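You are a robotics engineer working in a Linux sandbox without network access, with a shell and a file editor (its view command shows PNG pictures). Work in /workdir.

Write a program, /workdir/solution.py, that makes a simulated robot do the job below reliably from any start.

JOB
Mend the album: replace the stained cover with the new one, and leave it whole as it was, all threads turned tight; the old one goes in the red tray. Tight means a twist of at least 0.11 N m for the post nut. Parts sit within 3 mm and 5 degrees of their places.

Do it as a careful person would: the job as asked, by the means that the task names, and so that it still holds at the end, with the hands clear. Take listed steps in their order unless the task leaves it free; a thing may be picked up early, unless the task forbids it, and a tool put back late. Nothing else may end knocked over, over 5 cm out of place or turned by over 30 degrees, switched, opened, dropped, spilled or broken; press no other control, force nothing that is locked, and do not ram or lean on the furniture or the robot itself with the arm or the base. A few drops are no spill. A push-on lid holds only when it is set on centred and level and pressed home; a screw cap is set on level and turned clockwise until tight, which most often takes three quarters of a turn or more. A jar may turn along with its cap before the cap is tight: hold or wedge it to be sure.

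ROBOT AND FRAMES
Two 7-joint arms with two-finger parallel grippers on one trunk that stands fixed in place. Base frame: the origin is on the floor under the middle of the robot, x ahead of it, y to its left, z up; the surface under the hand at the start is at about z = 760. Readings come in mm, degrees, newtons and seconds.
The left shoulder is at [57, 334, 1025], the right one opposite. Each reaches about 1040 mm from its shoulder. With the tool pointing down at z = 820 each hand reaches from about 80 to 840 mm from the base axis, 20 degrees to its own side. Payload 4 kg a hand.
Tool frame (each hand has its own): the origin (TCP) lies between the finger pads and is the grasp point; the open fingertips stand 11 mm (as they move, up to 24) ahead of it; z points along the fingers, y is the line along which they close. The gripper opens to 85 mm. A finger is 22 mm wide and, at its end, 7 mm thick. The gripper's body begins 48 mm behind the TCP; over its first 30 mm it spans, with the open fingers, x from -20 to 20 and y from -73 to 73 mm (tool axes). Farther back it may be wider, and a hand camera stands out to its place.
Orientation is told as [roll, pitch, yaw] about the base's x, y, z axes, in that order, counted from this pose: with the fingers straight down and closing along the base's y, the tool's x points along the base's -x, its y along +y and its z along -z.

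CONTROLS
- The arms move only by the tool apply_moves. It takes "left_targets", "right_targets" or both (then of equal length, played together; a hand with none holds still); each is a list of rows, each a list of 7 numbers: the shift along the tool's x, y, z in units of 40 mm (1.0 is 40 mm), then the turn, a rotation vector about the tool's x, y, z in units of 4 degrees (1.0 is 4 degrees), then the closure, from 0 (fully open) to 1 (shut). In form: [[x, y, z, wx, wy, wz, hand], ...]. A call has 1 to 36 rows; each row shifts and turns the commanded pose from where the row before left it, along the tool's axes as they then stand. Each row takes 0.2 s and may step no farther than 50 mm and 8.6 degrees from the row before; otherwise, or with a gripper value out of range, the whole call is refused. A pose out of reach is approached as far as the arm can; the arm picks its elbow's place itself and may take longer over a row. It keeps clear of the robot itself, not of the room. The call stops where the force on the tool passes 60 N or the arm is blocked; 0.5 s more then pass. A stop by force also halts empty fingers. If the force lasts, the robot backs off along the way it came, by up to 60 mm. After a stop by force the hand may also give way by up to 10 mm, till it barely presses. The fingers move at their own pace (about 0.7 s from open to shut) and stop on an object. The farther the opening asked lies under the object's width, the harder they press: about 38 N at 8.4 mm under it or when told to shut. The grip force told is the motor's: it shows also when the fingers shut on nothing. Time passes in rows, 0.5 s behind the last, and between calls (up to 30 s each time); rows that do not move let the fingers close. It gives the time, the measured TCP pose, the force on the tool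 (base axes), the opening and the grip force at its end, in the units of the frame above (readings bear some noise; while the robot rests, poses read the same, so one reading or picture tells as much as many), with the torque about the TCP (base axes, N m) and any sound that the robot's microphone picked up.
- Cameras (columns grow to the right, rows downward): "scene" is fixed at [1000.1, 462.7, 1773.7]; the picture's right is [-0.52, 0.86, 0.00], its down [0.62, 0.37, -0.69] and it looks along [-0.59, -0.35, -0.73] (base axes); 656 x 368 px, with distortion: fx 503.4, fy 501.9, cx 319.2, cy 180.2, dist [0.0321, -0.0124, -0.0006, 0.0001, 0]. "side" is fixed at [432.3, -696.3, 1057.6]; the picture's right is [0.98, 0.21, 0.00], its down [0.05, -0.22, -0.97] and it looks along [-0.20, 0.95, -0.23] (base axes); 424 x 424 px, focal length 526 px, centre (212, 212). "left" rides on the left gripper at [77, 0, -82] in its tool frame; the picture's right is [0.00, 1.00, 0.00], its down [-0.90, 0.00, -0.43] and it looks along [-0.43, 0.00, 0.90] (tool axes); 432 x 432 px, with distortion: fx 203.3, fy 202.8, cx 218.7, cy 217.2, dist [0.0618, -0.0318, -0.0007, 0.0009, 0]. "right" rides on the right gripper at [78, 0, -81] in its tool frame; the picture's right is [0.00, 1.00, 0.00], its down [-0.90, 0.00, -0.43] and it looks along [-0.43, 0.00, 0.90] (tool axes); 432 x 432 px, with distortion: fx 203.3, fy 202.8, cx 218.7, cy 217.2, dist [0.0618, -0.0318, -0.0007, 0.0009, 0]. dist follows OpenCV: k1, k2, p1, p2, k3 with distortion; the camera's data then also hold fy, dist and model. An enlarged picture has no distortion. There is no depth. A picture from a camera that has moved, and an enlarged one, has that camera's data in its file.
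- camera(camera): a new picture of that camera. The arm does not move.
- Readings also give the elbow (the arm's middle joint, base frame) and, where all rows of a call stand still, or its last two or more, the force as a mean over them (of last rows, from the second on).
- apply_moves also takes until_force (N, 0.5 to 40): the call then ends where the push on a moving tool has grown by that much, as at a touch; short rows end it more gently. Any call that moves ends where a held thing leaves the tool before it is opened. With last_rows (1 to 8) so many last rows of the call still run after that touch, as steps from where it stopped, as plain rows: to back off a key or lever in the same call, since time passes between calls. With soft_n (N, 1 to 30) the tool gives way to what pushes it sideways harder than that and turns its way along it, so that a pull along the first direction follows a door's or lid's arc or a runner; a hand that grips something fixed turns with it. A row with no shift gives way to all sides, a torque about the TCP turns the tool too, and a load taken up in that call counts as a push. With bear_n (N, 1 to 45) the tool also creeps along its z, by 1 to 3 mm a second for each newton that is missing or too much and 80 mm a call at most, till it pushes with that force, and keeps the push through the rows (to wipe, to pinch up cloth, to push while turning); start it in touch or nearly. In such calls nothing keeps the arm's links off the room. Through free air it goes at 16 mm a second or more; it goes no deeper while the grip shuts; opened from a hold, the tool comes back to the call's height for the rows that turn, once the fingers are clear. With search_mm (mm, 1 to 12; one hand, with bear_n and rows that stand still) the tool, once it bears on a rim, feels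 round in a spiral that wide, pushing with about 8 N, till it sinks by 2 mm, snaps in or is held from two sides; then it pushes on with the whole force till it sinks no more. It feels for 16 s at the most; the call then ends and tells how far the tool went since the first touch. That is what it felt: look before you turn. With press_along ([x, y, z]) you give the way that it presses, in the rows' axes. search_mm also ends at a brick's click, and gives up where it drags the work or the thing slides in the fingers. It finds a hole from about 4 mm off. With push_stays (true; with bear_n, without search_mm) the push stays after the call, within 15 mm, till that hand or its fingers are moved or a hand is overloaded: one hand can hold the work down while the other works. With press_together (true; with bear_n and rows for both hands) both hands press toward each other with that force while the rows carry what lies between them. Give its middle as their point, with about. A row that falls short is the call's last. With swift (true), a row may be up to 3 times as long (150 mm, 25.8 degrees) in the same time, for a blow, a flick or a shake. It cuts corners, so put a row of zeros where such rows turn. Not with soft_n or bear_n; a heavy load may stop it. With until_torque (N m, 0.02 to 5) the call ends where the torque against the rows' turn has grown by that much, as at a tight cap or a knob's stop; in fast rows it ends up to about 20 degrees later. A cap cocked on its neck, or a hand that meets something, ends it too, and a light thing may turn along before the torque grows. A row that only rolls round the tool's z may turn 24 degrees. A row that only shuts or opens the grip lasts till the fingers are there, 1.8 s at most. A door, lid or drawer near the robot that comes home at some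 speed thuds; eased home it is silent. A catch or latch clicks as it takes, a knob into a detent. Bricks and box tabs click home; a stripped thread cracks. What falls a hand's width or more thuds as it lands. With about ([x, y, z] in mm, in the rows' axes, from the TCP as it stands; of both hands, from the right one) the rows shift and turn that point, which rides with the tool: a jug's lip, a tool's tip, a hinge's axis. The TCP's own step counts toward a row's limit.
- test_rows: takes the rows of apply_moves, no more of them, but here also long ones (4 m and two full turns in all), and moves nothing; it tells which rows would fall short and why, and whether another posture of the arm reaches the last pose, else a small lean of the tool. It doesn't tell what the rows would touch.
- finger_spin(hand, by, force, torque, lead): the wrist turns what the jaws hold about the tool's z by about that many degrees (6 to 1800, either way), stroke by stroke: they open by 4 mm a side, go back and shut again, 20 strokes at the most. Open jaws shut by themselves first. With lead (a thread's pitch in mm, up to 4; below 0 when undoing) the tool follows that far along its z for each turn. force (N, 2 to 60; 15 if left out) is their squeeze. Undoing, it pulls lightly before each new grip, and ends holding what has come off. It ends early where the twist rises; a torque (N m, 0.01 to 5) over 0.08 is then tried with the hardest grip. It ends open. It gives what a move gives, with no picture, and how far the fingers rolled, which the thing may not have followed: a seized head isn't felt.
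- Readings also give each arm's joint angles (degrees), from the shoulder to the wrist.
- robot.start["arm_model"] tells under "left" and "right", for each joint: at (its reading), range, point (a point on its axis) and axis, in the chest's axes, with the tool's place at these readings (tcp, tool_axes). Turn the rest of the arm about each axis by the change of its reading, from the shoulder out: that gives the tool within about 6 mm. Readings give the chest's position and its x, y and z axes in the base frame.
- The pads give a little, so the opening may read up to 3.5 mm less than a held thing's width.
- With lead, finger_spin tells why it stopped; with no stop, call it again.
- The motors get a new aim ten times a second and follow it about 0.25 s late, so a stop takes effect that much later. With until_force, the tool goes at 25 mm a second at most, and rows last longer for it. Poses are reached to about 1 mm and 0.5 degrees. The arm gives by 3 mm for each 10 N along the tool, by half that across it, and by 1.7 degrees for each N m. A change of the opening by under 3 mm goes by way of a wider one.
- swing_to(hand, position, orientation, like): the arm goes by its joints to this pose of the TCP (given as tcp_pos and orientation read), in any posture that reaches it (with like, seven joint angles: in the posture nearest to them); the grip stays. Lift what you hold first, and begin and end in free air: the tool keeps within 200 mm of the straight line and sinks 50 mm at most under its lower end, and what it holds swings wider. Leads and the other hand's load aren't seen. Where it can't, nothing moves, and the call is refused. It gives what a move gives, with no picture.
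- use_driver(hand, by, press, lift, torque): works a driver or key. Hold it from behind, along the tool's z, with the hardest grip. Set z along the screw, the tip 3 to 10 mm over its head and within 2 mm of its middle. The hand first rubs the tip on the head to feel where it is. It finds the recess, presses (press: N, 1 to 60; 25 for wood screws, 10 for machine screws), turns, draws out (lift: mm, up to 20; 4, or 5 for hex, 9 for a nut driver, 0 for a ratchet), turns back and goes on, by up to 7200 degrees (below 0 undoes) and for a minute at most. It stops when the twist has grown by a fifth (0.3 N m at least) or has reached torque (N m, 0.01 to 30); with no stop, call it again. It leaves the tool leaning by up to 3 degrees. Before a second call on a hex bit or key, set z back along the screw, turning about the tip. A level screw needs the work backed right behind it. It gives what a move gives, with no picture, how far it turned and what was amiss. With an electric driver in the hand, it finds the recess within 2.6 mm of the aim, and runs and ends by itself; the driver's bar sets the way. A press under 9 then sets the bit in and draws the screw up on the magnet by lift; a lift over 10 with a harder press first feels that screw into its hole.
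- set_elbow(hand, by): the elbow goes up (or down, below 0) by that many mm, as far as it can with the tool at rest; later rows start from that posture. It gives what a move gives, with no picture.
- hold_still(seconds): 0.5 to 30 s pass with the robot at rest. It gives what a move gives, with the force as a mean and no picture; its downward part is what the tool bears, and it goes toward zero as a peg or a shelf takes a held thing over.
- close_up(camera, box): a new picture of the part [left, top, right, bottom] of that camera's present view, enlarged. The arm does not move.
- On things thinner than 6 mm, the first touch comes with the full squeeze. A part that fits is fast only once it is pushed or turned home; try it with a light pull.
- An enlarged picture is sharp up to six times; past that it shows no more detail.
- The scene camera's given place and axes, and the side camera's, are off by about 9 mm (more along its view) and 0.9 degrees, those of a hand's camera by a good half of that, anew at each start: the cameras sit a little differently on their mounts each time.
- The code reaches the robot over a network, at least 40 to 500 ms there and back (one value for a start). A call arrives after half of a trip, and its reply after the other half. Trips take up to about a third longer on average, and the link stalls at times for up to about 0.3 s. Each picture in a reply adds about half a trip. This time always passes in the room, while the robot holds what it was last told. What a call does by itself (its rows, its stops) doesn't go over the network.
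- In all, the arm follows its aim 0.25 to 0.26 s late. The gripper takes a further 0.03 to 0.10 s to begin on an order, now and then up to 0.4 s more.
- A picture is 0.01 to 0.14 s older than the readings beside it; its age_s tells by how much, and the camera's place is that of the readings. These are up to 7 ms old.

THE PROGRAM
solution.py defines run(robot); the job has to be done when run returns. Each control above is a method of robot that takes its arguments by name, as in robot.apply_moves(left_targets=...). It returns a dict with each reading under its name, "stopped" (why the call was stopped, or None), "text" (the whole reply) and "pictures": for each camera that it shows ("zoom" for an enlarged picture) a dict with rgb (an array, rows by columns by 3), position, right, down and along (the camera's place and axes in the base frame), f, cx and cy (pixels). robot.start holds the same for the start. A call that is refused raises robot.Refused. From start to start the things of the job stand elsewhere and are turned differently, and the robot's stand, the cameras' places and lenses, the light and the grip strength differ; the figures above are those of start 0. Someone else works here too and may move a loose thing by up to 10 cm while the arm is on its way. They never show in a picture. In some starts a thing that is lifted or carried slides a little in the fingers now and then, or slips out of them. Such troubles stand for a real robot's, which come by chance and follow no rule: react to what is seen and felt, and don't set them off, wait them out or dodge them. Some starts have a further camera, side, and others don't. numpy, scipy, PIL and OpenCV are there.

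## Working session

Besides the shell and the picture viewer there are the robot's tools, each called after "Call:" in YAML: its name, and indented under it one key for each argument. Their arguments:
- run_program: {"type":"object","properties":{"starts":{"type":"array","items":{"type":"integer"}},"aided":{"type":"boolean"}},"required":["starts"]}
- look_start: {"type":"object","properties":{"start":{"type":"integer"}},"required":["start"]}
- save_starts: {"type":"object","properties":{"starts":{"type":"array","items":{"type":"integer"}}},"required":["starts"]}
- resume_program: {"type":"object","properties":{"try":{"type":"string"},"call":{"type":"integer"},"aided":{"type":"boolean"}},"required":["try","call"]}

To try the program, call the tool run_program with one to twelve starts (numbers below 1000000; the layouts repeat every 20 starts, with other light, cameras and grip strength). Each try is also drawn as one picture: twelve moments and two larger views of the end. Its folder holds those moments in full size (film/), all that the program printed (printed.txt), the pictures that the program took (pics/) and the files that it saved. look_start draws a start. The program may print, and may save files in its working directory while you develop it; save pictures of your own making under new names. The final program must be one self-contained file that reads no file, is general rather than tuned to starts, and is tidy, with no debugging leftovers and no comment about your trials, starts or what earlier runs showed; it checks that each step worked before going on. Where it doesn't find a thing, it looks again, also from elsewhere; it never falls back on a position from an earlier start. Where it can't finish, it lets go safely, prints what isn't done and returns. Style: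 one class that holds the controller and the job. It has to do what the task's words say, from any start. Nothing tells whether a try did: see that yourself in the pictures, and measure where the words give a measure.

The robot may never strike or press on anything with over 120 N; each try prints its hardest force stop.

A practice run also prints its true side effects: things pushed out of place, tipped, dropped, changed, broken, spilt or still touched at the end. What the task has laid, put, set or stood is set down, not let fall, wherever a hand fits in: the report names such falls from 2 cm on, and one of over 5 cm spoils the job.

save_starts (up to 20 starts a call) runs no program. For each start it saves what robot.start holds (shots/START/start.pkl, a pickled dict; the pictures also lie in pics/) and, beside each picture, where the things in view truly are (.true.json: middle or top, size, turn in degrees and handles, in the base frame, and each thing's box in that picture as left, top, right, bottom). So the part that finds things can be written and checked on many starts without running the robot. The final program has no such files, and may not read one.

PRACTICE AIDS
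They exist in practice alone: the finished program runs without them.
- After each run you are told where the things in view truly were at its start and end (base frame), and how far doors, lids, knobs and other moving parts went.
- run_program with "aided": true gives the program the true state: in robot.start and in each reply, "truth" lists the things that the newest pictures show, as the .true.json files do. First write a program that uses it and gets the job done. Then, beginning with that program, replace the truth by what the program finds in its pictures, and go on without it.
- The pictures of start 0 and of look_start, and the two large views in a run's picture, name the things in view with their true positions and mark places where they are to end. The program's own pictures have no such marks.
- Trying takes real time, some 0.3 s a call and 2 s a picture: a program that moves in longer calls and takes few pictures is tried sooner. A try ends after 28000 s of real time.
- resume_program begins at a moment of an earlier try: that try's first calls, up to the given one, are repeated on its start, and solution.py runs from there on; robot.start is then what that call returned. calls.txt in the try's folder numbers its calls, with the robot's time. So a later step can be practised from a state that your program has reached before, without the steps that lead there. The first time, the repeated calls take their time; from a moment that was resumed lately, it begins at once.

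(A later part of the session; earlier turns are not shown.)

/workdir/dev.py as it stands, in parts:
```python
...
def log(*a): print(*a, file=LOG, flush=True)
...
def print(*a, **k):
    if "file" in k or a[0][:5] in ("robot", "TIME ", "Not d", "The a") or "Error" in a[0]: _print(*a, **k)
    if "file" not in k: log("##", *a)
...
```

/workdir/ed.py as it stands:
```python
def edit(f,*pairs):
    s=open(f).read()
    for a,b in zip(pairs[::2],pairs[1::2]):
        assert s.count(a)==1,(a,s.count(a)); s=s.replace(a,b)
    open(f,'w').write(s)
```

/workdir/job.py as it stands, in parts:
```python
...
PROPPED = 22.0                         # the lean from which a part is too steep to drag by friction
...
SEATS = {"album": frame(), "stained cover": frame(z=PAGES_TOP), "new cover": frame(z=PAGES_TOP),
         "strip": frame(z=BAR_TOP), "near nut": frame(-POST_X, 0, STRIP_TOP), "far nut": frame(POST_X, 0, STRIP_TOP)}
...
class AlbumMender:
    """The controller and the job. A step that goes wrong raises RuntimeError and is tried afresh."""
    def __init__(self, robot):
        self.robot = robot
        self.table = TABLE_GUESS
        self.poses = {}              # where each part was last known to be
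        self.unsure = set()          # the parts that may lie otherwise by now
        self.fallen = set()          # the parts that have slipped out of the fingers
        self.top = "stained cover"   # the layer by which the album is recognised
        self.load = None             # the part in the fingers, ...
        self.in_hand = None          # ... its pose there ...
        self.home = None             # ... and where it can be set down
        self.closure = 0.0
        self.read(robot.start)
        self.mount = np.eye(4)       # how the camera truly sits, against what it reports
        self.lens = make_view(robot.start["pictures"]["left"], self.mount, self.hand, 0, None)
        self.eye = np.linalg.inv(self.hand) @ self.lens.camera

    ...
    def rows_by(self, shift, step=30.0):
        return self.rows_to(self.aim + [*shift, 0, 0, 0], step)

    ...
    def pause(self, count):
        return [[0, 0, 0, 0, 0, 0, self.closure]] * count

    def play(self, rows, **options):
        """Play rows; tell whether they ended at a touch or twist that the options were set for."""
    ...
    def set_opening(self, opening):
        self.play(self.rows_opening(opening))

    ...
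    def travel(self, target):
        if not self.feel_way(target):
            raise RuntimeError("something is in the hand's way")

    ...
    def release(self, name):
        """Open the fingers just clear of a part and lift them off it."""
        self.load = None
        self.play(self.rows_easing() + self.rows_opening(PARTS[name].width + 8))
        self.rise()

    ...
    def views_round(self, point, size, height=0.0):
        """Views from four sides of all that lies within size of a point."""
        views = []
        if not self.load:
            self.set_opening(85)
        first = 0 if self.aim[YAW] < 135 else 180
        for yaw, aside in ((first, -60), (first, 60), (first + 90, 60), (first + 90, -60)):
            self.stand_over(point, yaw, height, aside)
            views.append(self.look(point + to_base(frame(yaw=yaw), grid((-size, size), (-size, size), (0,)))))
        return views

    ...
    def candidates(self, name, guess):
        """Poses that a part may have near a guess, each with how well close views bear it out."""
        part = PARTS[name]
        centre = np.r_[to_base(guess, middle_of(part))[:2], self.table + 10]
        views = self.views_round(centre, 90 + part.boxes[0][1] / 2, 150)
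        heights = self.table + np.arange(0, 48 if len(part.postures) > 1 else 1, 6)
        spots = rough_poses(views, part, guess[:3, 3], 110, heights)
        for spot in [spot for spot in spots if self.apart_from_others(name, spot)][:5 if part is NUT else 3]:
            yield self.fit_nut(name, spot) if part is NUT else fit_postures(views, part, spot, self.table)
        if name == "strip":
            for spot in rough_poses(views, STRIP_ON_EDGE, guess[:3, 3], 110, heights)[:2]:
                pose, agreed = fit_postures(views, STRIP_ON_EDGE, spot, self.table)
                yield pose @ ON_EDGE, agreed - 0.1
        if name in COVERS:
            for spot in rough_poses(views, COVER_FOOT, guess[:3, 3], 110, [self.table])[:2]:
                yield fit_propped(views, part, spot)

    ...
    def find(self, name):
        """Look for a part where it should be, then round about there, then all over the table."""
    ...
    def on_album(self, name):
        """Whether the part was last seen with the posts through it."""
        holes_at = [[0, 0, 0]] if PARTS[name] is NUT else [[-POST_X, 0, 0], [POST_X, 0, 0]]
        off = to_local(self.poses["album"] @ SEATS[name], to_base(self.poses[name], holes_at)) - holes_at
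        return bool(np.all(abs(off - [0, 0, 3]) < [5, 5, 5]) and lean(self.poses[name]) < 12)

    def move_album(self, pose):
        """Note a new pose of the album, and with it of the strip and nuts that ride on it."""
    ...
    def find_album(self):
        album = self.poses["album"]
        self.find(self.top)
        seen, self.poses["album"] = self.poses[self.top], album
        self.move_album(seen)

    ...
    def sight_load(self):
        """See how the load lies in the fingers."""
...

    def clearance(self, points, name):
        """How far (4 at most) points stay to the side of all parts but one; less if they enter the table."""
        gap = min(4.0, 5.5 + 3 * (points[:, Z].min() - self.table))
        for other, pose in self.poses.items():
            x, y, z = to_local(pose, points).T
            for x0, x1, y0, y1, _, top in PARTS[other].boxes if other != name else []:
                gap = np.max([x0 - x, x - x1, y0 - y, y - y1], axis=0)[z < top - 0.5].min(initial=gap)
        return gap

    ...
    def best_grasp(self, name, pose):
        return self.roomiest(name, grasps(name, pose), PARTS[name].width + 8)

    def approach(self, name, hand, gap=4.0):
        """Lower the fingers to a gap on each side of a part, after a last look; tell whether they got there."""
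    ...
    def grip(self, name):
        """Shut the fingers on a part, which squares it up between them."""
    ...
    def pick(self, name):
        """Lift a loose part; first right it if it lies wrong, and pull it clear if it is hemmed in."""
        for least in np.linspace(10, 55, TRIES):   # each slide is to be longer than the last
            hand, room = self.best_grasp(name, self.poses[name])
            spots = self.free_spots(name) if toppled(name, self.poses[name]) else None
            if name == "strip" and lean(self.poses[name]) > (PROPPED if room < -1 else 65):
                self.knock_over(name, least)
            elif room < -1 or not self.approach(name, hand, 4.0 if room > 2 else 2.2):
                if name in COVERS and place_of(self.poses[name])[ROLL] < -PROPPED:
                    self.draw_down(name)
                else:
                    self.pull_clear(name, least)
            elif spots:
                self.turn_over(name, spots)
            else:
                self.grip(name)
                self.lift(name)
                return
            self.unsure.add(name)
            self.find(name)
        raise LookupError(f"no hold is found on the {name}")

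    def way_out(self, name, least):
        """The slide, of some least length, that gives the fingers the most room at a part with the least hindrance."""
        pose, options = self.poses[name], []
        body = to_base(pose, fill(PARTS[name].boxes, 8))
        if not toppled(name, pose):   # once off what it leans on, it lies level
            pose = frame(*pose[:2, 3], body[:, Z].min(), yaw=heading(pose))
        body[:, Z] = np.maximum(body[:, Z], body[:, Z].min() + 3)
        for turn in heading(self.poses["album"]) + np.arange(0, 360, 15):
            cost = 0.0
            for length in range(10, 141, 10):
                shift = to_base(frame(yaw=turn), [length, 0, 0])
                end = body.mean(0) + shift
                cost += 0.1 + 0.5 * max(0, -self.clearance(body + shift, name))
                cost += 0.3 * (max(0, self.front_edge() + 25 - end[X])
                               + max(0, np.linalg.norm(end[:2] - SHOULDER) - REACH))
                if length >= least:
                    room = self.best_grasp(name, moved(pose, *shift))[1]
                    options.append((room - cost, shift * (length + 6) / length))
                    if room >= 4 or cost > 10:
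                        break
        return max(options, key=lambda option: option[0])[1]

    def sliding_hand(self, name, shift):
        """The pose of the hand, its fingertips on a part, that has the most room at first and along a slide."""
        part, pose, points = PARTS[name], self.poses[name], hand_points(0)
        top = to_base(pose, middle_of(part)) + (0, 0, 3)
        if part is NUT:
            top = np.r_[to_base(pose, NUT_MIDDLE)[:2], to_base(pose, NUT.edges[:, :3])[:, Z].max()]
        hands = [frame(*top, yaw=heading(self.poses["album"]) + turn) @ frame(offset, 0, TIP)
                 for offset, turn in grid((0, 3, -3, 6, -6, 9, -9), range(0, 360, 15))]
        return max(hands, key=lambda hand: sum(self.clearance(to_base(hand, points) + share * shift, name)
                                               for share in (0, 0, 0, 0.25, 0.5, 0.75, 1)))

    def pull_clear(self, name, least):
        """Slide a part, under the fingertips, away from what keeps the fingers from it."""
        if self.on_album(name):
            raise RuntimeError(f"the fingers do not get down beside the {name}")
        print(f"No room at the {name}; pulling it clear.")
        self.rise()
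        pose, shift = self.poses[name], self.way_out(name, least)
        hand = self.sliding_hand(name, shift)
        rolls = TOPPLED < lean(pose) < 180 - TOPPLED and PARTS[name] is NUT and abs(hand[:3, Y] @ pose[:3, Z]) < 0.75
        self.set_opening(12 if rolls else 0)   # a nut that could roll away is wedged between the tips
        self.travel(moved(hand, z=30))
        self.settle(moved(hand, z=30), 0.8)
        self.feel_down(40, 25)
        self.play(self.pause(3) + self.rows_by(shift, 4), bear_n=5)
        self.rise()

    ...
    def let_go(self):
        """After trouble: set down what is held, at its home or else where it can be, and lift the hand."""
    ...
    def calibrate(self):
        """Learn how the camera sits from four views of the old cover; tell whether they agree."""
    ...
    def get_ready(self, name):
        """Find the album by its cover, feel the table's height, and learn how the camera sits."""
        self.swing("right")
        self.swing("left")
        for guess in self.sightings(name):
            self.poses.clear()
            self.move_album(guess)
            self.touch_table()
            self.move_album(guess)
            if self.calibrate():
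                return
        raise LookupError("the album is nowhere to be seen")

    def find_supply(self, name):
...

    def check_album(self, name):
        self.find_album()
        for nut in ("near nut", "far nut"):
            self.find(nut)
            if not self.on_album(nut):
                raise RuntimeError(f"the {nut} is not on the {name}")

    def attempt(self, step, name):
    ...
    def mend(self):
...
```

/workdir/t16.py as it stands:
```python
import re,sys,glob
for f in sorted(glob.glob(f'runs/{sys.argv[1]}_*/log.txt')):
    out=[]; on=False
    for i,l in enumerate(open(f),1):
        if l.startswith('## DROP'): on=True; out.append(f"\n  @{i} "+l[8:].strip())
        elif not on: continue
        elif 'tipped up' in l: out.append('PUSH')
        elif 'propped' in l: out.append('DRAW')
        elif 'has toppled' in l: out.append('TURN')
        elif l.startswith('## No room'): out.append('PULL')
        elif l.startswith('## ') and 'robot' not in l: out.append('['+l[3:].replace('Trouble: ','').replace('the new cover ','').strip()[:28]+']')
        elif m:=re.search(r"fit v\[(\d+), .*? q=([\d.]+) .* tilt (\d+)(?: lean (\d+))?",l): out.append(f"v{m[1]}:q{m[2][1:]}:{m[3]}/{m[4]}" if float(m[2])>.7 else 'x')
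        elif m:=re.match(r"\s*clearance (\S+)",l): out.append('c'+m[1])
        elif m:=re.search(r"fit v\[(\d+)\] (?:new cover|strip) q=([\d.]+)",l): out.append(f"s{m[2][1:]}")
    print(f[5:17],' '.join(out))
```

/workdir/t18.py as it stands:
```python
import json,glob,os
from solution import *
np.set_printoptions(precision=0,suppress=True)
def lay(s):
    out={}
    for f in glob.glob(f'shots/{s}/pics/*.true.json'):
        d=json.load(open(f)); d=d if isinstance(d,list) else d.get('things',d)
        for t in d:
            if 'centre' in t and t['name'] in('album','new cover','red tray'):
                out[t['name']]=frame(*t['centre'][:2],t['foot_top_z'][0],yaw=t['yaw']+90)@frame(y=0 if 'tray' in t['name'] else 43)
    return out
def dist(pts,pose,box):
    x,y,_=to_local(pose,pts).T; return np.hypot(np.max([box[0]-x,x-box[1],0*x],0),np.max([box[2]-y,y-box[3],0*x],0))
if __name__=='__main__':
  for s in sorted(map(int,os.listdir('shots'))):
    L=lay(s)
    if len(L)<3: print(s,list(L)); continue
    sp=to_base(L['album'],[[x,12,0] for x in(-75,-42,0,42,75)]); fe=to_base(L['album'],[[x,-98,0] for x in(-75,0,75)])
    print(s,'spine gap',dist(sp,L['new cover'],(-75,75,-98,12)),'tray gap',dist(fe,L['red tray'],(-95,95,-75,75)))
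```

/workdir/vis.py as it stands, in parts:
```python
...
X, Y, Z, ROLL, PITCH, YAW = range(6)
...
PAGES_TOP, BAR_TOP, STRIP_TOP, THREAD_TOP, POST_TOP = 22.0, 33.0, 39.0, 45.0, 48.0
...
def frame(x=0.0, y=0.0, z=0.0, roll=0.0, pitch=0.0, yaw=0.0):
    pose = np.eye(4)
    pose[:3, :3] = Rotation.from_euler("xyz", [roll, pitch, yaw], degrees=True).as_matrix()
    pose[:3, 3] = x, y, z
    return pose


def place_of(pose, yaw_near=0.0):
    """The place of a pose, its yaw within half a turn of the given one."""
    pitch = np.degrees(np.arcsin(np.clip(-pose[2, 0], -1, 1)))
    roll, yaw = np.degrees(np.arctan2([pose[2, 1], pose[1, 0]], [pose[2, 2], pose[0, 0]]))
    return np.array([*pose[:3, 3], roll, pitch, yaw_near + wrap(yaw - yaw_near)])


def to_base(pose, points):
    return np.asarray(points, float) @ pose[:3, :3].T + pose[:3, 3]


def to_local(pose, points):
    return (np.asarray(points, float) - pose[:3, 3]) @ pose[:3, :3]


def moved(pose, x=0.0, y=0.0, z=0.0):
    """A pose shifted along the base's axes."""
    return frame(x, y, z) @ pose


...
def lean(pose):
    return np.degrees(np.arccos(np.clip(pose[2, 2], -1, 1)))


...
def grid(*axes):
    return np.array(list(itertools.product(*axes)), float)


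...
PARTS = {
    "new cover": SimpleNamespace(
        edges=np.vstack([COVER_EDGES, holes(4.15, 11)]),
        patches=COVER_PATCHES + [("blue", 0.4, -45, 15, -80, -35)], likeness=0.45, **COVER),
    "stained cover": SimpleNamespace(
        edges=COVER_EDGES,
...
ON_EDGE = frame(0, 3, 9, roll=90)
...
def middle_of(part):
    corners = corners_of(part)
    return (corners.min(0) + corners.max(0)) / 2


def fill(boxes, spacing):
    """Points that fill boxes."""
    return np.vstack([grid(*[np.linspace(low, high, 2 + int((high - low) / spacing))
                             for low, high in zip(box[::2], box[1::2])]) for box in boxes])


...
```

```bash
cd /workdir && cp final_032.py solution.py; python t16.py 034 | sed -E 's/ c4\.0//g; s/\/None//g; s/:q/:/g; s/ s\.[0-9]+//g'
```

```text
034_start202 
  @113 d=20 x x x v48:.00:90/90 c-130.4 PUSH PULL v52:.00:180 c-4.7 PULL v56:.00:180 c-0.9 
  @160 d=16 v63:.84:46/27 c-11.7 PUSH v67:.00:0 c2.4 
  @185 d=16 x x x v74:.00:90/90 c-131.6 PUSH v78:.00:0 c-20.1 PULL v82:.00:0 c-0.7 PULL v86:.00:0 
  @243 d=16 v93:.00:180 
  @257 d=21 v100:.00:10/10 c-0.9 
  @271 d=19 v107:.00:0 c-14.6 PULL v111:.00:0 c-20.0 PULL v115:.00:0 c-1.6 PULL v119:.00:0 
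  @327 d=19 v126:.00:171/10 
  @341 d=21 v133:.92:170/21 c-14.5 PULL v137:.97:169/20 c-15.2 PULL v141:.94:169/19 c-15.5 PULL v145:.97:169/20 c-15.1 PULL v149:.97:169/20 c-15.1 PULL v153:.92:169/19 c-14.3 PULL v157:.97:170/18 c-14.5 PULL v161:.00:170/15 c-14.7 PULL v165:.00:170/16 c-14.5 PULL v169:.00:170/16 c-15.1 PULL v173:.00:170/13 [no hold is found on the stri] v178:.00:170/11 c-16.8 PULL v182:.00:170/16 c-13.2 PULL v186:.00:170/16 c-6.0 PULL v190:.99:170/14 c-1.1 PULL v194:.00:180 c-1.7 PULL x x x v198:.00:90/90 c-130.0 PUSH [something is in the hand's w] x x x v203:.00:90/90 c-130.9 PUSH v207:.00:180 c-7.5 PULL v211:.00:180 c-9.2 PULL [TIME LIMIT]
034_start204 
  @113 d=24 v48:.95:0 c-21.4 PULL v52:.00:0 c-6.9 PULL v56:.00:0 c3.2 
  @155 d=17 v63:.96:180 c-16.4 PULL v67:.00:180 c-11.3 PULL v71:.00:180 
  @197 d=17 v78:.98:0 c-15.9 PULL v82:.00:0 c-6.0 PULL v86:.00:0 c-0.6 
  @239 d=25 v93:.95:0 c-15.5 PULL v97:.00:0 c-12.0 PULL v101:.00:0 c3.4 
  @281 d=16 v108:.93:180 c-11.1 PULL v112:.96:180 c-11.3 PULL v116:.96:180 c-11.2 PULL v120:.96:180 c-11.2 PULL v124:.98:180 c-8.4 PULL v128:.00:180 c-4.1 PULL v132:.00:180 
  @379 d=18 x v139:.78:90/6 x v139:.00:90/90 c-131.4 PUSH v143:.82:169/15 c-15.9 PULL v147:.98:170 c-23.4 PULL v151:.99:170 c-24.0 PULL v155:.98:170 c-23.6 PULL v159:.00:170 c-23.7 PULL v163:.97:170 c-21.6 PULL v167:.00:170 c-15.0 PULL v171:.00:170/16 c-8.9 PULL v175:.99:169 c-3.0 PULL v179:.00:170/18 [no hold is found on the stri] v184:.90:170/13 c-16.5 PULL v188:.99:170 c-14.4 PULL [TIME LIMIT]
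034_start206 
  @113 d=21 x x x v48:.83:60/66 x c-39.7 PUSH x x x v52:.00:90/65 c-41.8 PUSH PULL x x x x x x x x x v65:.89:90/49 c-24.5 PUSH x x x x x x x x x v83:.72:90/54 c-12.4 PUSH x v87:.83:90/56 [the strip is no longer under] x x x x x x x x x x x x x x x x x x x x v129:.96:90/56 c2.5 [the hand does not reach its ] x x x x x x x x x x x x x x x x x x x v170:.96:90/56 [the hand does not reach its ] x x x x x v184:.96:90/57 [the strip is no longer under] x x x x v199:.74:90/53 x x [TIME LIMIT]
034_start208 
  @113 d=22 v48:.97:176 c-7.2 PULL v52:.00:180 c-0.3 
  @141 d=16 v59:.97:0/15 c-13.2 PULL v63:.00:0 
  @169 d=19 v70:.77:136/23 x x x x c-13.8 PUSH PULL v74:.00:180 c0.5 
  @203 d=16 v81:.00:0 c-12.3 PULL v85:.00:0 c-3.8 PULL v89:.00:0 
  @245 d=18 v96:.00:180 c-11.0 PULL v100:.00:180 
  @273 d=19 v107:.00:0 c-11.3 PULL v111:.00:0 c-3.2 PULL v115:.00:0 
  @315 d=23 x x x v122:.00:90/90 c-131.5 PUSH PULL x x x v126:.00:90/82 c-102.6 PUSH PULL x x x v130:.00:90/90 c-130.8 PUSH v134:.00:0 c0.4 
  @381 d=19 x x x v141:.99:90/90 c-132.3 PUSH PULL x x x v145:.00:90/90 c-132.1 PUSH v149:.00:180 c-2.0 PULL v153:.00:180
034_start214 
  @113 d=22 x x x v48:.00:90/90 c-131.4 PUSH v52:.89:11/16 c-15.4 PULL v56:.00:10/23 c-13.9 PUSH PULL v60:.74:90/12 x x v60:.00:90/90 c-130.3 PUSH PULL x x x v64:.00:90/90 c-132.2 PUSH v68:.00:0 
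  @206 d=26 v75:.00:0 c-16.2 PULL v79:.00:0 c-3.9 PULL v83:.00:0 
  @248 d=20 v90:.00:0 c-8.3 PULL v94:.00:0 c-6.4 PULL v98:.00:0 
  @290 d=18 v105:.00:0 c-9.1 PULL v109:.00:0 c-5.8 PULL v113:.00:0 
  @332 d=21 v120:.93:0 c-17.4 PULL v124:.00:0 c-0.7 
  @362 d=26 v131:.96:4 c-5.0 PULL v135:.00:0 
  @392 d=21 x x x v142:.00:90/90 c-129.4 PUSH PULL x x x v146:.00:90/90 c-130.3 PUSH v150:.00:180 c2.4 
  @439 d=17 v157:.00:0 c-11.4 PULL v161:.00:0 c0.3
034_start219 
  @113 d=25 v48:.91:0/12 c-13.4 PULL v52:.00:0 c-14.5 PULL v56:.00:0 c3.4 
  @155 d=15 v63:.96:170/12 c-8.6 PULL c-5.3 PULL v71:.00:180 
  @197 d=20 v78:.99:0 c-4.9 PULL v82:.00:0 c-5.3 PULL v86:.00:0 
  @239 d=15 v93:.00:169/11 
  @253 d=25 v100:.77:170/38 x x v100:.77:170/81 x c-9.8 PUSH PULL v104:.99:170 c-23.1 PULL v108:.99:170 c-23.0 PULL v112:.99:170 c-22.6 PULL x v116:.78:90/11 x v116:.00:90/80 c-96.2 PUSH PULL x x v120:.96:90/53 [the hand does not reach its ] x x x v125:.00:90/90 c-132.7 PUSH v129:.00:180 c-9.6 PULL v133:.00:180
034_start224 
  @113 d=25 v48:.96:47/45 c-1.9 PUSH PULL v52:.76:11/42 x x x x c-12.5 PUSH PULL v56:.00:10 c-25.2 PULL v60:.00:10 c-25.9 PULL v64:.97:10 c-16.6 PULL x v68:.00:11 c-13.6 PULL x v72:.98:11/26 c-10.0 PUSH PULL x v76:.98:11/26 c-6.9 PUSH PULL x v80:.98:11/25 c-7.5 PUSH PULL x v84:.00:11 c2.4 PULL x v88:.98:11/25 [no hold is found on the stri] x v93:.77:11/15 x x v93:.76:11/67 c-8.2 PULL x v97:.99:11/25 c-6.4 PUSH PULL x v101:.98:11/26 c-6.6 PUSH PULL x v105:.00:10/21 c-6.1 PULL x v109:.99:10/17 c-2.1 PULL x v113:.00:11 c1.3 PULL v117:.00:0 c-8.6 PULL v121:.00:0 
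  @409 d=23 v128:.93:0 c-17.6 PULL v132:.00:0 c-1.5 PULL v136:.00:0
034_start226 
  @113 d=16 x x x v48:.00:90/90 c-130.7 PUSH v52:.93:170/17 c-13.3 PULL v56:.99:170 c-17.6 PULL v60:.00:170/13 c-14.8 PULL v64:.99:170 c-12.4 PULL v68:.99:170 c-8.4 PULL v72:.00:180 c-22.7 PULL v76:.00:180 c-10.5 PULL v80:.00:180 c-24.6 PULL v84:.00:180 c-16.6 PULL [no hold is found on the stri] c-15.5 PULL v97:.00:180 c-15.9 PULL c-0.9 
  @304 d=24 v108:.95:180 c-19.3 PULL v112:.00:180 c-3.9 PULL 
  @346 d=25 v123:.96:180 c-12.3 PULL c-2.7 PULL v131:.00:180
```

```bash
cd /workdir && ./lg 034_start202 341 392 | grep -E "fit|play" | cut -c1-125; echo; ./lg 034_start204 281 322 | grep -E "fit|play"| cut -c1-125; echo;  ./lg 034_start224 113 200 | grep -E "fit.*q=(0.[7-9]|1)|play.*(2.5|bear)"| cut -c1-135
```

```text
 fit v[132] stained cover q=0.97 [348.9 102.6 782. 46.2] err [-0.1 -0.2 0.5] yaw 0.2
 fit v[133, 134, 135, 136] strip q=0.92 [334.3 115.1 763.3 -20.8 0.1 46.6] err [-0.4 -0.2 1.1] yaw 179.6 tilt 170 lean 21
 play t=977.6 9 {uforce: 4} [326.6 123.3 823.3 0.1 -0. -43.8] F[0.0, 0.5, 0.4] T0.03 op 0.0 
 play t=982.0 16 {uforce: 2.5} [326.7 121.2 791.9 0.1 -0.1 -43.8] F[-0.5, 0.4, 0.7] T-0.03 op 0.0 
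 play t=986.1 18 {bear_n: 5} [289.1 81.8 791.5 0.3 -0.1 -43.6] F[1.1, 2.5, 4.4] T0.01 op 0.0 
 fit v[137, 138, 139, 140] strip q=0.97 [321.9 101.4 762.3 -19.8 -0.4 46.8] err [-0.9 0.1 0.1] yaw 179.8 tilt 169 lean 20
 play t=1011.9 9 {uforce: 4} [314.7 108.7 822.2 -0. 0.1 -43.6] F[-0.3, -0.2, -0.5] T0.03 op 0.0 
 play t=1015.1 16 {uforce: 2.5} [315. 107.8 791.7 -0. 0.1 -43.6] F[-0.8, 0.1, 1.0] T0.01 op 0.0 
 play t=1018.2 13 {bear_n: 5} [285.1 89.7 789.9 0.3 -0.3 -43.9] F[1.5, 2.1, 6.0] T0.06 op 0.0 
 fit v[141, 142, 143, 144] strip q=0.94 [321. 100.5 762.5 -18.8 -0.1 46.7] err [-0.7 0.1 0.3] yaw 179.7 tilt 169 lean 19
 play t=1044.6 9 {uforce: 4} [313.5 107.2 822.7 -43.8] F[0.5, 0.8, 0.7] T0.02 op 0.0 
 play t=1047.8 16 {uforce: 2.5} [313.5 107.2 791.8 -43.8] F[-0.3, -0.8, 0.2] T0.03 op 0.0 
 play t=1050.9 13 {bear_n: 5} [282.4 88.6 789.8 0.1 -0. -43.7] F[0.9, 1.0, 3.3] T0.0 op 0.0 
 fit v[145, 146, 147, 148] strip q=0.97 [319.8 99.4 762.6 -19.8 -0.2 46.7] err [0. 0.1 0.4] yaw 179.7 tilt 169 lean 20

 fit v[107] stained cover q=0.98 [371.1 148. 782. 11.2] err [0.4 -0.2 0.5] yaw 0.2
 fit v[108, 109, 110, 111] strip q=0.93 [385.6 182.2 760.2 20. ] err [0.6 0.2 0.2] yaw -180.0 tilt 180
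 play t=919.8 9 {uforce: 4} [386.3 173.3 821. 0.1 -0.2 281.4] F[0.3, -0.3, 0.8] T0.0 op 0.1 
 play t=922.2 16 {uforce: 2.5} [387.5 173.4 816.5 0.1 -0.2 281.4] F[0.0, -0.5, 0.6] T0.01 op 0.1 
 play t=924.2 7 {bear_n: 5} [388. 190.1 811.9 0.1 -0.2 281.4] F[-0.1, 0.4, 0.2] T0.0 op 0.1 
 fit v[112, 113, 114, 115] strip q=0.96 [385.7 182.1 760.2 20. ] err [0.7 0.1 0.2] yaw 180.0 tilt 180
 play t=950.3 9 {uforce: 4} [387.6 174.3 821.7 0.2 0.1 281.2] F[0.2, -0.6, -0.2] T0.01 op 0.0 
 play t=953.9 16 {uforce: 2.5} [387. 173.3 817. 0.1 -0. 281.1] F[-0.2, -0.3, 1.3] T-0.04 op 0.0 
 play t=956.5 10 {bear_n: 5} [402.6 195.2 807.2 0.1 -0.1 281.1] F[0.1, -1.0, -0.6] T0.0 op 0.0 
 fit v[116, 117, 118, 119] strip q=0.96 [385.4 182.2 760.5 19.9] err [0.4 0.2 0.5] yaw 179.9 tilt 180
 play t=985.0 9 {uforce: 4} [385.8 175.6 821. -0.2 0.2 281.3] F[0.5, -0.6, -0.1] T0.03 op 0.0 

 fit v[47] stained cover q=0.96 [376.9 160.5 782.2 11.5] err [0.4 0.4 0.7] yaw 0.5
 fit v[48, 49, 50, 51] strip q=0.96 [391.9 182.5 776.8 -44.2 -9.3 11.4] err [0.2 0.5 0.9] yaw 9.4 tilt 47 lean 45
 play t=468.0 16 {uforce: 2.5} [389.6 193.6 798.8 0.1 -0.2 101.5] F[-0.3, 0.6, 0.7] T-0.02 op 0.0 
 play t=473.3 23 {bear_n: 5} [316.7 177.2 794.1 -0.4 -0. 101.5] F[1.1, -1.0, 3.5] T0.0 op 0.0 
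 fit v[52, 53, 54, 55] strip q=0.76 [391.8 181.7 766.5 -41.5 0.2 11.4] err [0.4 0.7 3.7] yaw 0.4 tilt 11 lean 42
 play t=518.1 16 {uforce: 2.5} [391.4 186.6 792.8 0. -0.2 281.4] F[-0.3, -0.3, -0.1] T0.0 op 0.0 
 play t=523.4 23 {bear_n: 5} [319.8 172.5 792.2 0.4 -0.3 281.5] F[2.5, 1.4, 5.2] T0.02 op 0.0 
 fit v[56, 57, 58, 59] strip q=1.00 [381.7 180.5 761.1 12.6] err [0.7 0.5 -0.9] yaw -0.4 tilt 10
 play t=553.9 16 {uforce: 2.5} [380.9 186.7 792.1 0.1 0.1 281.4] F[0.4, 1.0, 0.7] T0.03 op 0.3 
 play t=558.6 20 {bear_n: 5} [316.8 173.4 791.3 0.2 -0. 281.5] F[0.9, -0.7, 2.4] T-0.03 op 0.3 
 fit v[60, 61, 62, 63] strip q=1.00 [359.1 174.7 761. 13.4] err [0.1 0.7 -1. ] yaw 0.4 tilt 10
 play t=590.1 16 {uforce: 2.5} [357.2 182.7 791.8 -0. -0.1 281.3] F[-0.1, 0.0, -0.2] T-0.03 op 0.1 
 play t=593.1 12 {bear_n: 5} [324.3 176.6 791.3 0.2 -0. 281.5] F[3.3, 1.2, 4.5] T0.04 op 0.1 
 fit v[64, 65, 66, 67] strip q=0.97 [348.4 171.4 761. 13.7] err [-0.6 0.4 -1. ] yaw -0.3 tilt 10
 play t=628.3 16 {uforce: 2.5} [346.7 179.7 791.9 -0.1 0.1 281.7] F[0.1, 0.2, 1.2] T0.02 op 0.1 
 play t=631.6 13 {bear_n: 5} [315.1 181.3 790. 0.4 -0.1 281.8] F[7.7, -0.7, 4.4] T-0.02 op 0.1 
 fit v[68, 69, 70, 71] strip q=1.00 [345.6 170.5 760.7 13.7] err [0.6 0.5 -1.3] yaw -0.3 tilt 11
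```

```bash
cd /workdir && python - <<'E'
from ed import edit
edit('job.py',
'''        self.top = "stained cover"   # the layer by which the album is recognised
''','''        self.top = "stained cover"   # the layer by which the album is recognised
        self.album_home = None       # where the album lay at first
''',
'''        first = 0 if self.aim[YAW] < 135 else 180
        for yaw, aside in ((first, -60), (first, 60), (first + 90, 60), (first + 90, -60)):
''','''        for yaw, aside in grid((0, 180) if self.aim[YAW] < 90 else (180, 0), (-60, 60)):
''',
'''                yield pose @ ON_EDGE, agreed - 0.1
''','''                yield pose @ ON_EDGE, agreed - 0.1 - 0.01 * abs(place_of(pose)[ROLL])
''',
'''    def clearance(self, points, name):
        """How far (4 at most) points stay to the side of all parts but one; less if they enter the table."""
''','''    def clearance(self, points, *names):
        """How far (4 at most) points stay to the side of all parts but these; less if they enter the table."""
''',
'PARTS[other].boxes if other != name else []:','PARTS[other].boxes if other not in names else []:',
'''            if name == "strip" and lean(self.poses[name]) > (PROPPED if room < -1 else 65):
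''','''            aside = self.way_aside(name) if name == "strip" and room < 0 else None
            if aside is not None:
                print(f"The {name} is hemmed in; sliding the album aside.")
                self.slide_album(aside)
            elif name == "strip" and lean(self.poses[name]) > (PROPPED if room < -1 else 65):
''',
'''    def way_out(self, name, least):''',
'''    def way_aside(self, name):
        """The slide of the album that widens a narrow gap in which a part lies, if there is one."""
        album, part = self.poses["album"] @ frame(*middle_of(PARTS["album"])), PARTS[name]
        x, y, z = to_local(album, to_base(self.poses[name], middle_of(part)))
        outward = np.sign(y) * album[:3, Y]
        ignored = [name] + [other for other in SEATS if self.on_album(other)]
        beyond = to_base(album, grid(x + np.arange(-60, 61, 8), np.sign(y) * np.arange(60, 121, 8), (-20,)))
        if abs(x) > 110 or not 50 < abs(y) < 95 or z > 0 or self.clearance(beyond, *ignored) > 0:
            return None
        body = to_base(self.poses["album"], fill(PARTS["album"].boxes, 8))
        return next((-length * outward for length in (45, 35, 25, 15)
                     if self.clearance(body - length * outward, *ignored) > 2), None)

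    def slide_album(self, shift):
        """Take the album by its cover's bar and slide it over the table."""
        self.find_album()
        hand = self.poses[self.top] @ frame(z=PARTS[self.top].hold)
        if not self.approach(self.top, hand):
            raise RuntimeError("the fingers do not get down beside the album's bar")
        self.grip(self.top)
        self.play(self.rows_by(shift, 4) + self.pause(2), until_force=12)
        self.move_album(self.hand @ self.in_hand)
        self.release(self.top)
        self.find_album()

    def way_out(self, name, least):''',
'''        return max(hands, key=lambda hand: sum(self.clearance(to_base(hand, points) + share * shift, name)
                                               for share in (0, 0, 0, 0.25, 0.5, 0.75, 1)))
''','''        rooms = np.array([[self.clearance(to_base(hand, points) + share * shift, name)
                           for share in np.linspace(0, 1, 5)] for hand in hands])
        return hands[np.argmax(20 * np.minimum(rooms[:, 0], 1.5) + rooms.mean(1))]
''',
'''        self.play(self.pause(3) + self.rows_by(shift, 4), bear_n=5)
''','''        if self.aim[Z] < hand[Z, 3] + 7.5:   # any higher, the tips are on something else
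            self.play(self.pause(3) + self.rows_by(shift, 4), bear_n=5)
''',
'''            if self.calibrate():
                return
''','''            if self.calibrate():
                self.album_home = self.poses["album"]
                return
''',
'''    def check_album(self, name):
        self.find_album()
''','''    def check_album(self, name):
        """See to it that the album lies about where it lay, with both nuts on it."""
        self.find_album()
        back = to_base(self.album_home, middle_of(PARTS[name])) - to_base(self.poses[name], middle_of(PARTS[name]))
        if np.linalg.norm(back) > 30:
            self.slide_album(0.8 * back)
''')
E
grep -n "views_round" job.py; awk 'length>120' job.py vis.py
cat vis.py job.py > m_sol.py
cat > t19.py <<'E'
# offline: plans for parts in the gap
import sys,time,m_sol; sys.modules['solution']=m_sol
from t18 import *
for s in range(20):
    L=lay(s); a=L['album']
    m=AlbumMender.__new__(AlbumMender); m.table=760
    m.poses={'album':a,'stained cover':a@frame(z=22),'far nut':a@frame(110,20,0),'near nut':a@frame(120,-30,0),'new cover':L['new cover'],'cover rest':moved(L['new cover'],z=-12),'tray':L['red tray']}
    out=[]
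    for p in (frame(0,22,0),frame(0,12,9,90),frame(0,-110,0),frame(0,0,33),frame(0,-40,25)):
        m.poses['strip']=a@p; w=m.way_aside('strip'); out.append(None if w is None else round(float((w@a[:3,:3])[1])))
    print(s,out,end='; ')
E
python t19.py
```

```text
243:    def views_round(self, point, size, height=0.0):
283:        views = self.views_round(to_base(spot, NUT_MIDDLE), 15)
293:        views = self.views_round(centre, 90 + part.boxes[0][1] / 2, 150)
0 [-45, -45, 45, None, None]; 1 [None, None, None, None, None]; 2 [-45, -45, 25, None, None]; 3 [None, None, 45, None, None]; 4 [-45, -45, None, None, None]; 5 [None, None, 45, None, None]; 6 [-45, -45, None, None, None]; 7 [-35, -35, 25, None, None]; 8 [-45, -45, None, None, None]; 9 [None, None, 45, None, None]; 10 [-45, -45, None, None, None]; 11 [None, None, 45, None, None]; 12 [None, None, None, None, None]; 13 [None, None, 45, None, None]; 14 [-45, -45, None, None, None]; 15 [-45, -45, None, None, None]; 16 [-45, -45, None, None, None]; 17 [-45, -45, 25, None, None]; 18 [None, None, 45, None, None]; 19 [-25, -25, 15, None, None]; 
```

```bash
cd /workdir && python - <<'E'
from ed import edit
edit('job.py',
'''        """The slide of the album that widens a narrow gap in which a part lies, if there is one."""
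        album, part = self.poses["album"] @ frame(*middle_of(PARTS["album"])), PARTS[name]
        x, y, z = to_local(album, to_base(self.poses[name], middle_of(part)))
        outward = np.sign(y) * album[:3, Y]
        ignored = [name] + [other for other in SEATS if self.on_album(other)]
        beyond = to_base(album, grid(x + np.arange(-60, 61, 8), np.sign(y) * np.arange(60, 121, 8), (-20,)))
        if abs(x) > 110 or not 50 < abs(y) < 95 or z > 0 or self.clearance(beyond, *ignored) > 0:
            return None
        body = to_base(self.poses["album"], fill(PARTS["album"].boxes, 8))
        return next((-length * outward for length in (45, 35, 25, 15)
                     if self.clearance(body - length * outward, *ignored) > 2), None)
''','''        """The slide of the album that widens a narrow gap in which a part lies; None if there is none."""
        album = self.poses["album"] @ frame(*middle_of(PARTS["album"])[:2])
        x, y, z = to_local(album, to_base(self.poses[name], middle_of(PARTS[name])))
        ignored = [name] + [other for other in SEATS if self.on_album(other)]
        lane = to_base(album, grid(x + np.arange(-60, 61, 8), np.sign(y) * np.arange(60, 121, 8), (4,)))
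        in_gap = abs(x) < 110 and 50 < abs(y) < 95 and z < PAGES_TOP and self.clearance(lane, *ignored) < 0
        if not in_gap or self.best_grasp(self.top, self.poses[self.top])[1] < 0:
            return None
        body = to_base(self.poses["album"], fill(PARTS["album"].boxes, 8))
        shifts = [-length * np.sign(y) * album[:3, Y] for length in (45, 35, 25, 15)]
        return next((shift for shift in shifts if self.clearance(body + shift, *ignored) > 2), None)
''',
'''        hand = self.poses[self.top] @ frame(z=PARTS[self.top].hold)
        if not self.approach(self.top, hand):
''','''        if not self.approach(self.top, self.best_grasp(self.top, self.poses[self.top])[0]):
''')
E
cat vis.py job.py > m_sol.py; python t19.py | cut -c1-200; echo
cat > x12.py <<'E'
def experiment(m, k):
    m.limit = 2100; name = "strip"
    def back(n):
        m.find_album(); b = m.album_home[:3, 3] - m.poses["album"][:3, 3]
        if np.linalg.norm(b) > 20: m.slide_album(b)
    def fetch(n): m.find_album(); m.find(n); m.pick(n); m.sight_load()
    def drop():
        if not m.attempt(fetch, name): return
        d, dx, dyaw = m.rng.uniform(14, 26), m.rng.uniform(-25, 25), m.rng.normal(0, 4)
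        try:
            m.travel(m.poses["album"] @ frame(dx, d, 58, yaw=dyaw) @ np.linalg.inv(m.in_hand))
            m.load = None; m.set_opening(34); m.play(m.pause(3)); log(f"## DROP d={d:.0f}")
        except RuntimeError as e: log("## natural", e); m.let_go()
        m.unsure.add(name)
    plain = m.attempt
    def attempt(step, n):
        if n == name and step == m.take_off:
            drop(); plain(step, n); plain(back, "x"); drop()
        if n == name and step == m.put_on: drop()
        return plain(step, n)
    m.attempt = attempt; m.mend()
E
cat vis.py job.py dev.py x12.py > solution.py
```

```text
Traceback (most recent call last):
  File "/workdir/t19.py", line 10, in <module>
    m.poses['strip']=a@p; w=m.way_aside('strip'); out.append(None if w is None else round(float((w@a[:3,:3])[1])))
                            ~~~~~~~~~~~^^^^^^^^^
  File "/workdir/m_sol.py", line 976, in way_aside
    if not in_gap or self.best_grasp(self.top, self.poses[self.top])[1] < 0:
                                     ^^^^^^^^
AttributeError: 'AlbumMender' object has no attribute 'top'
```

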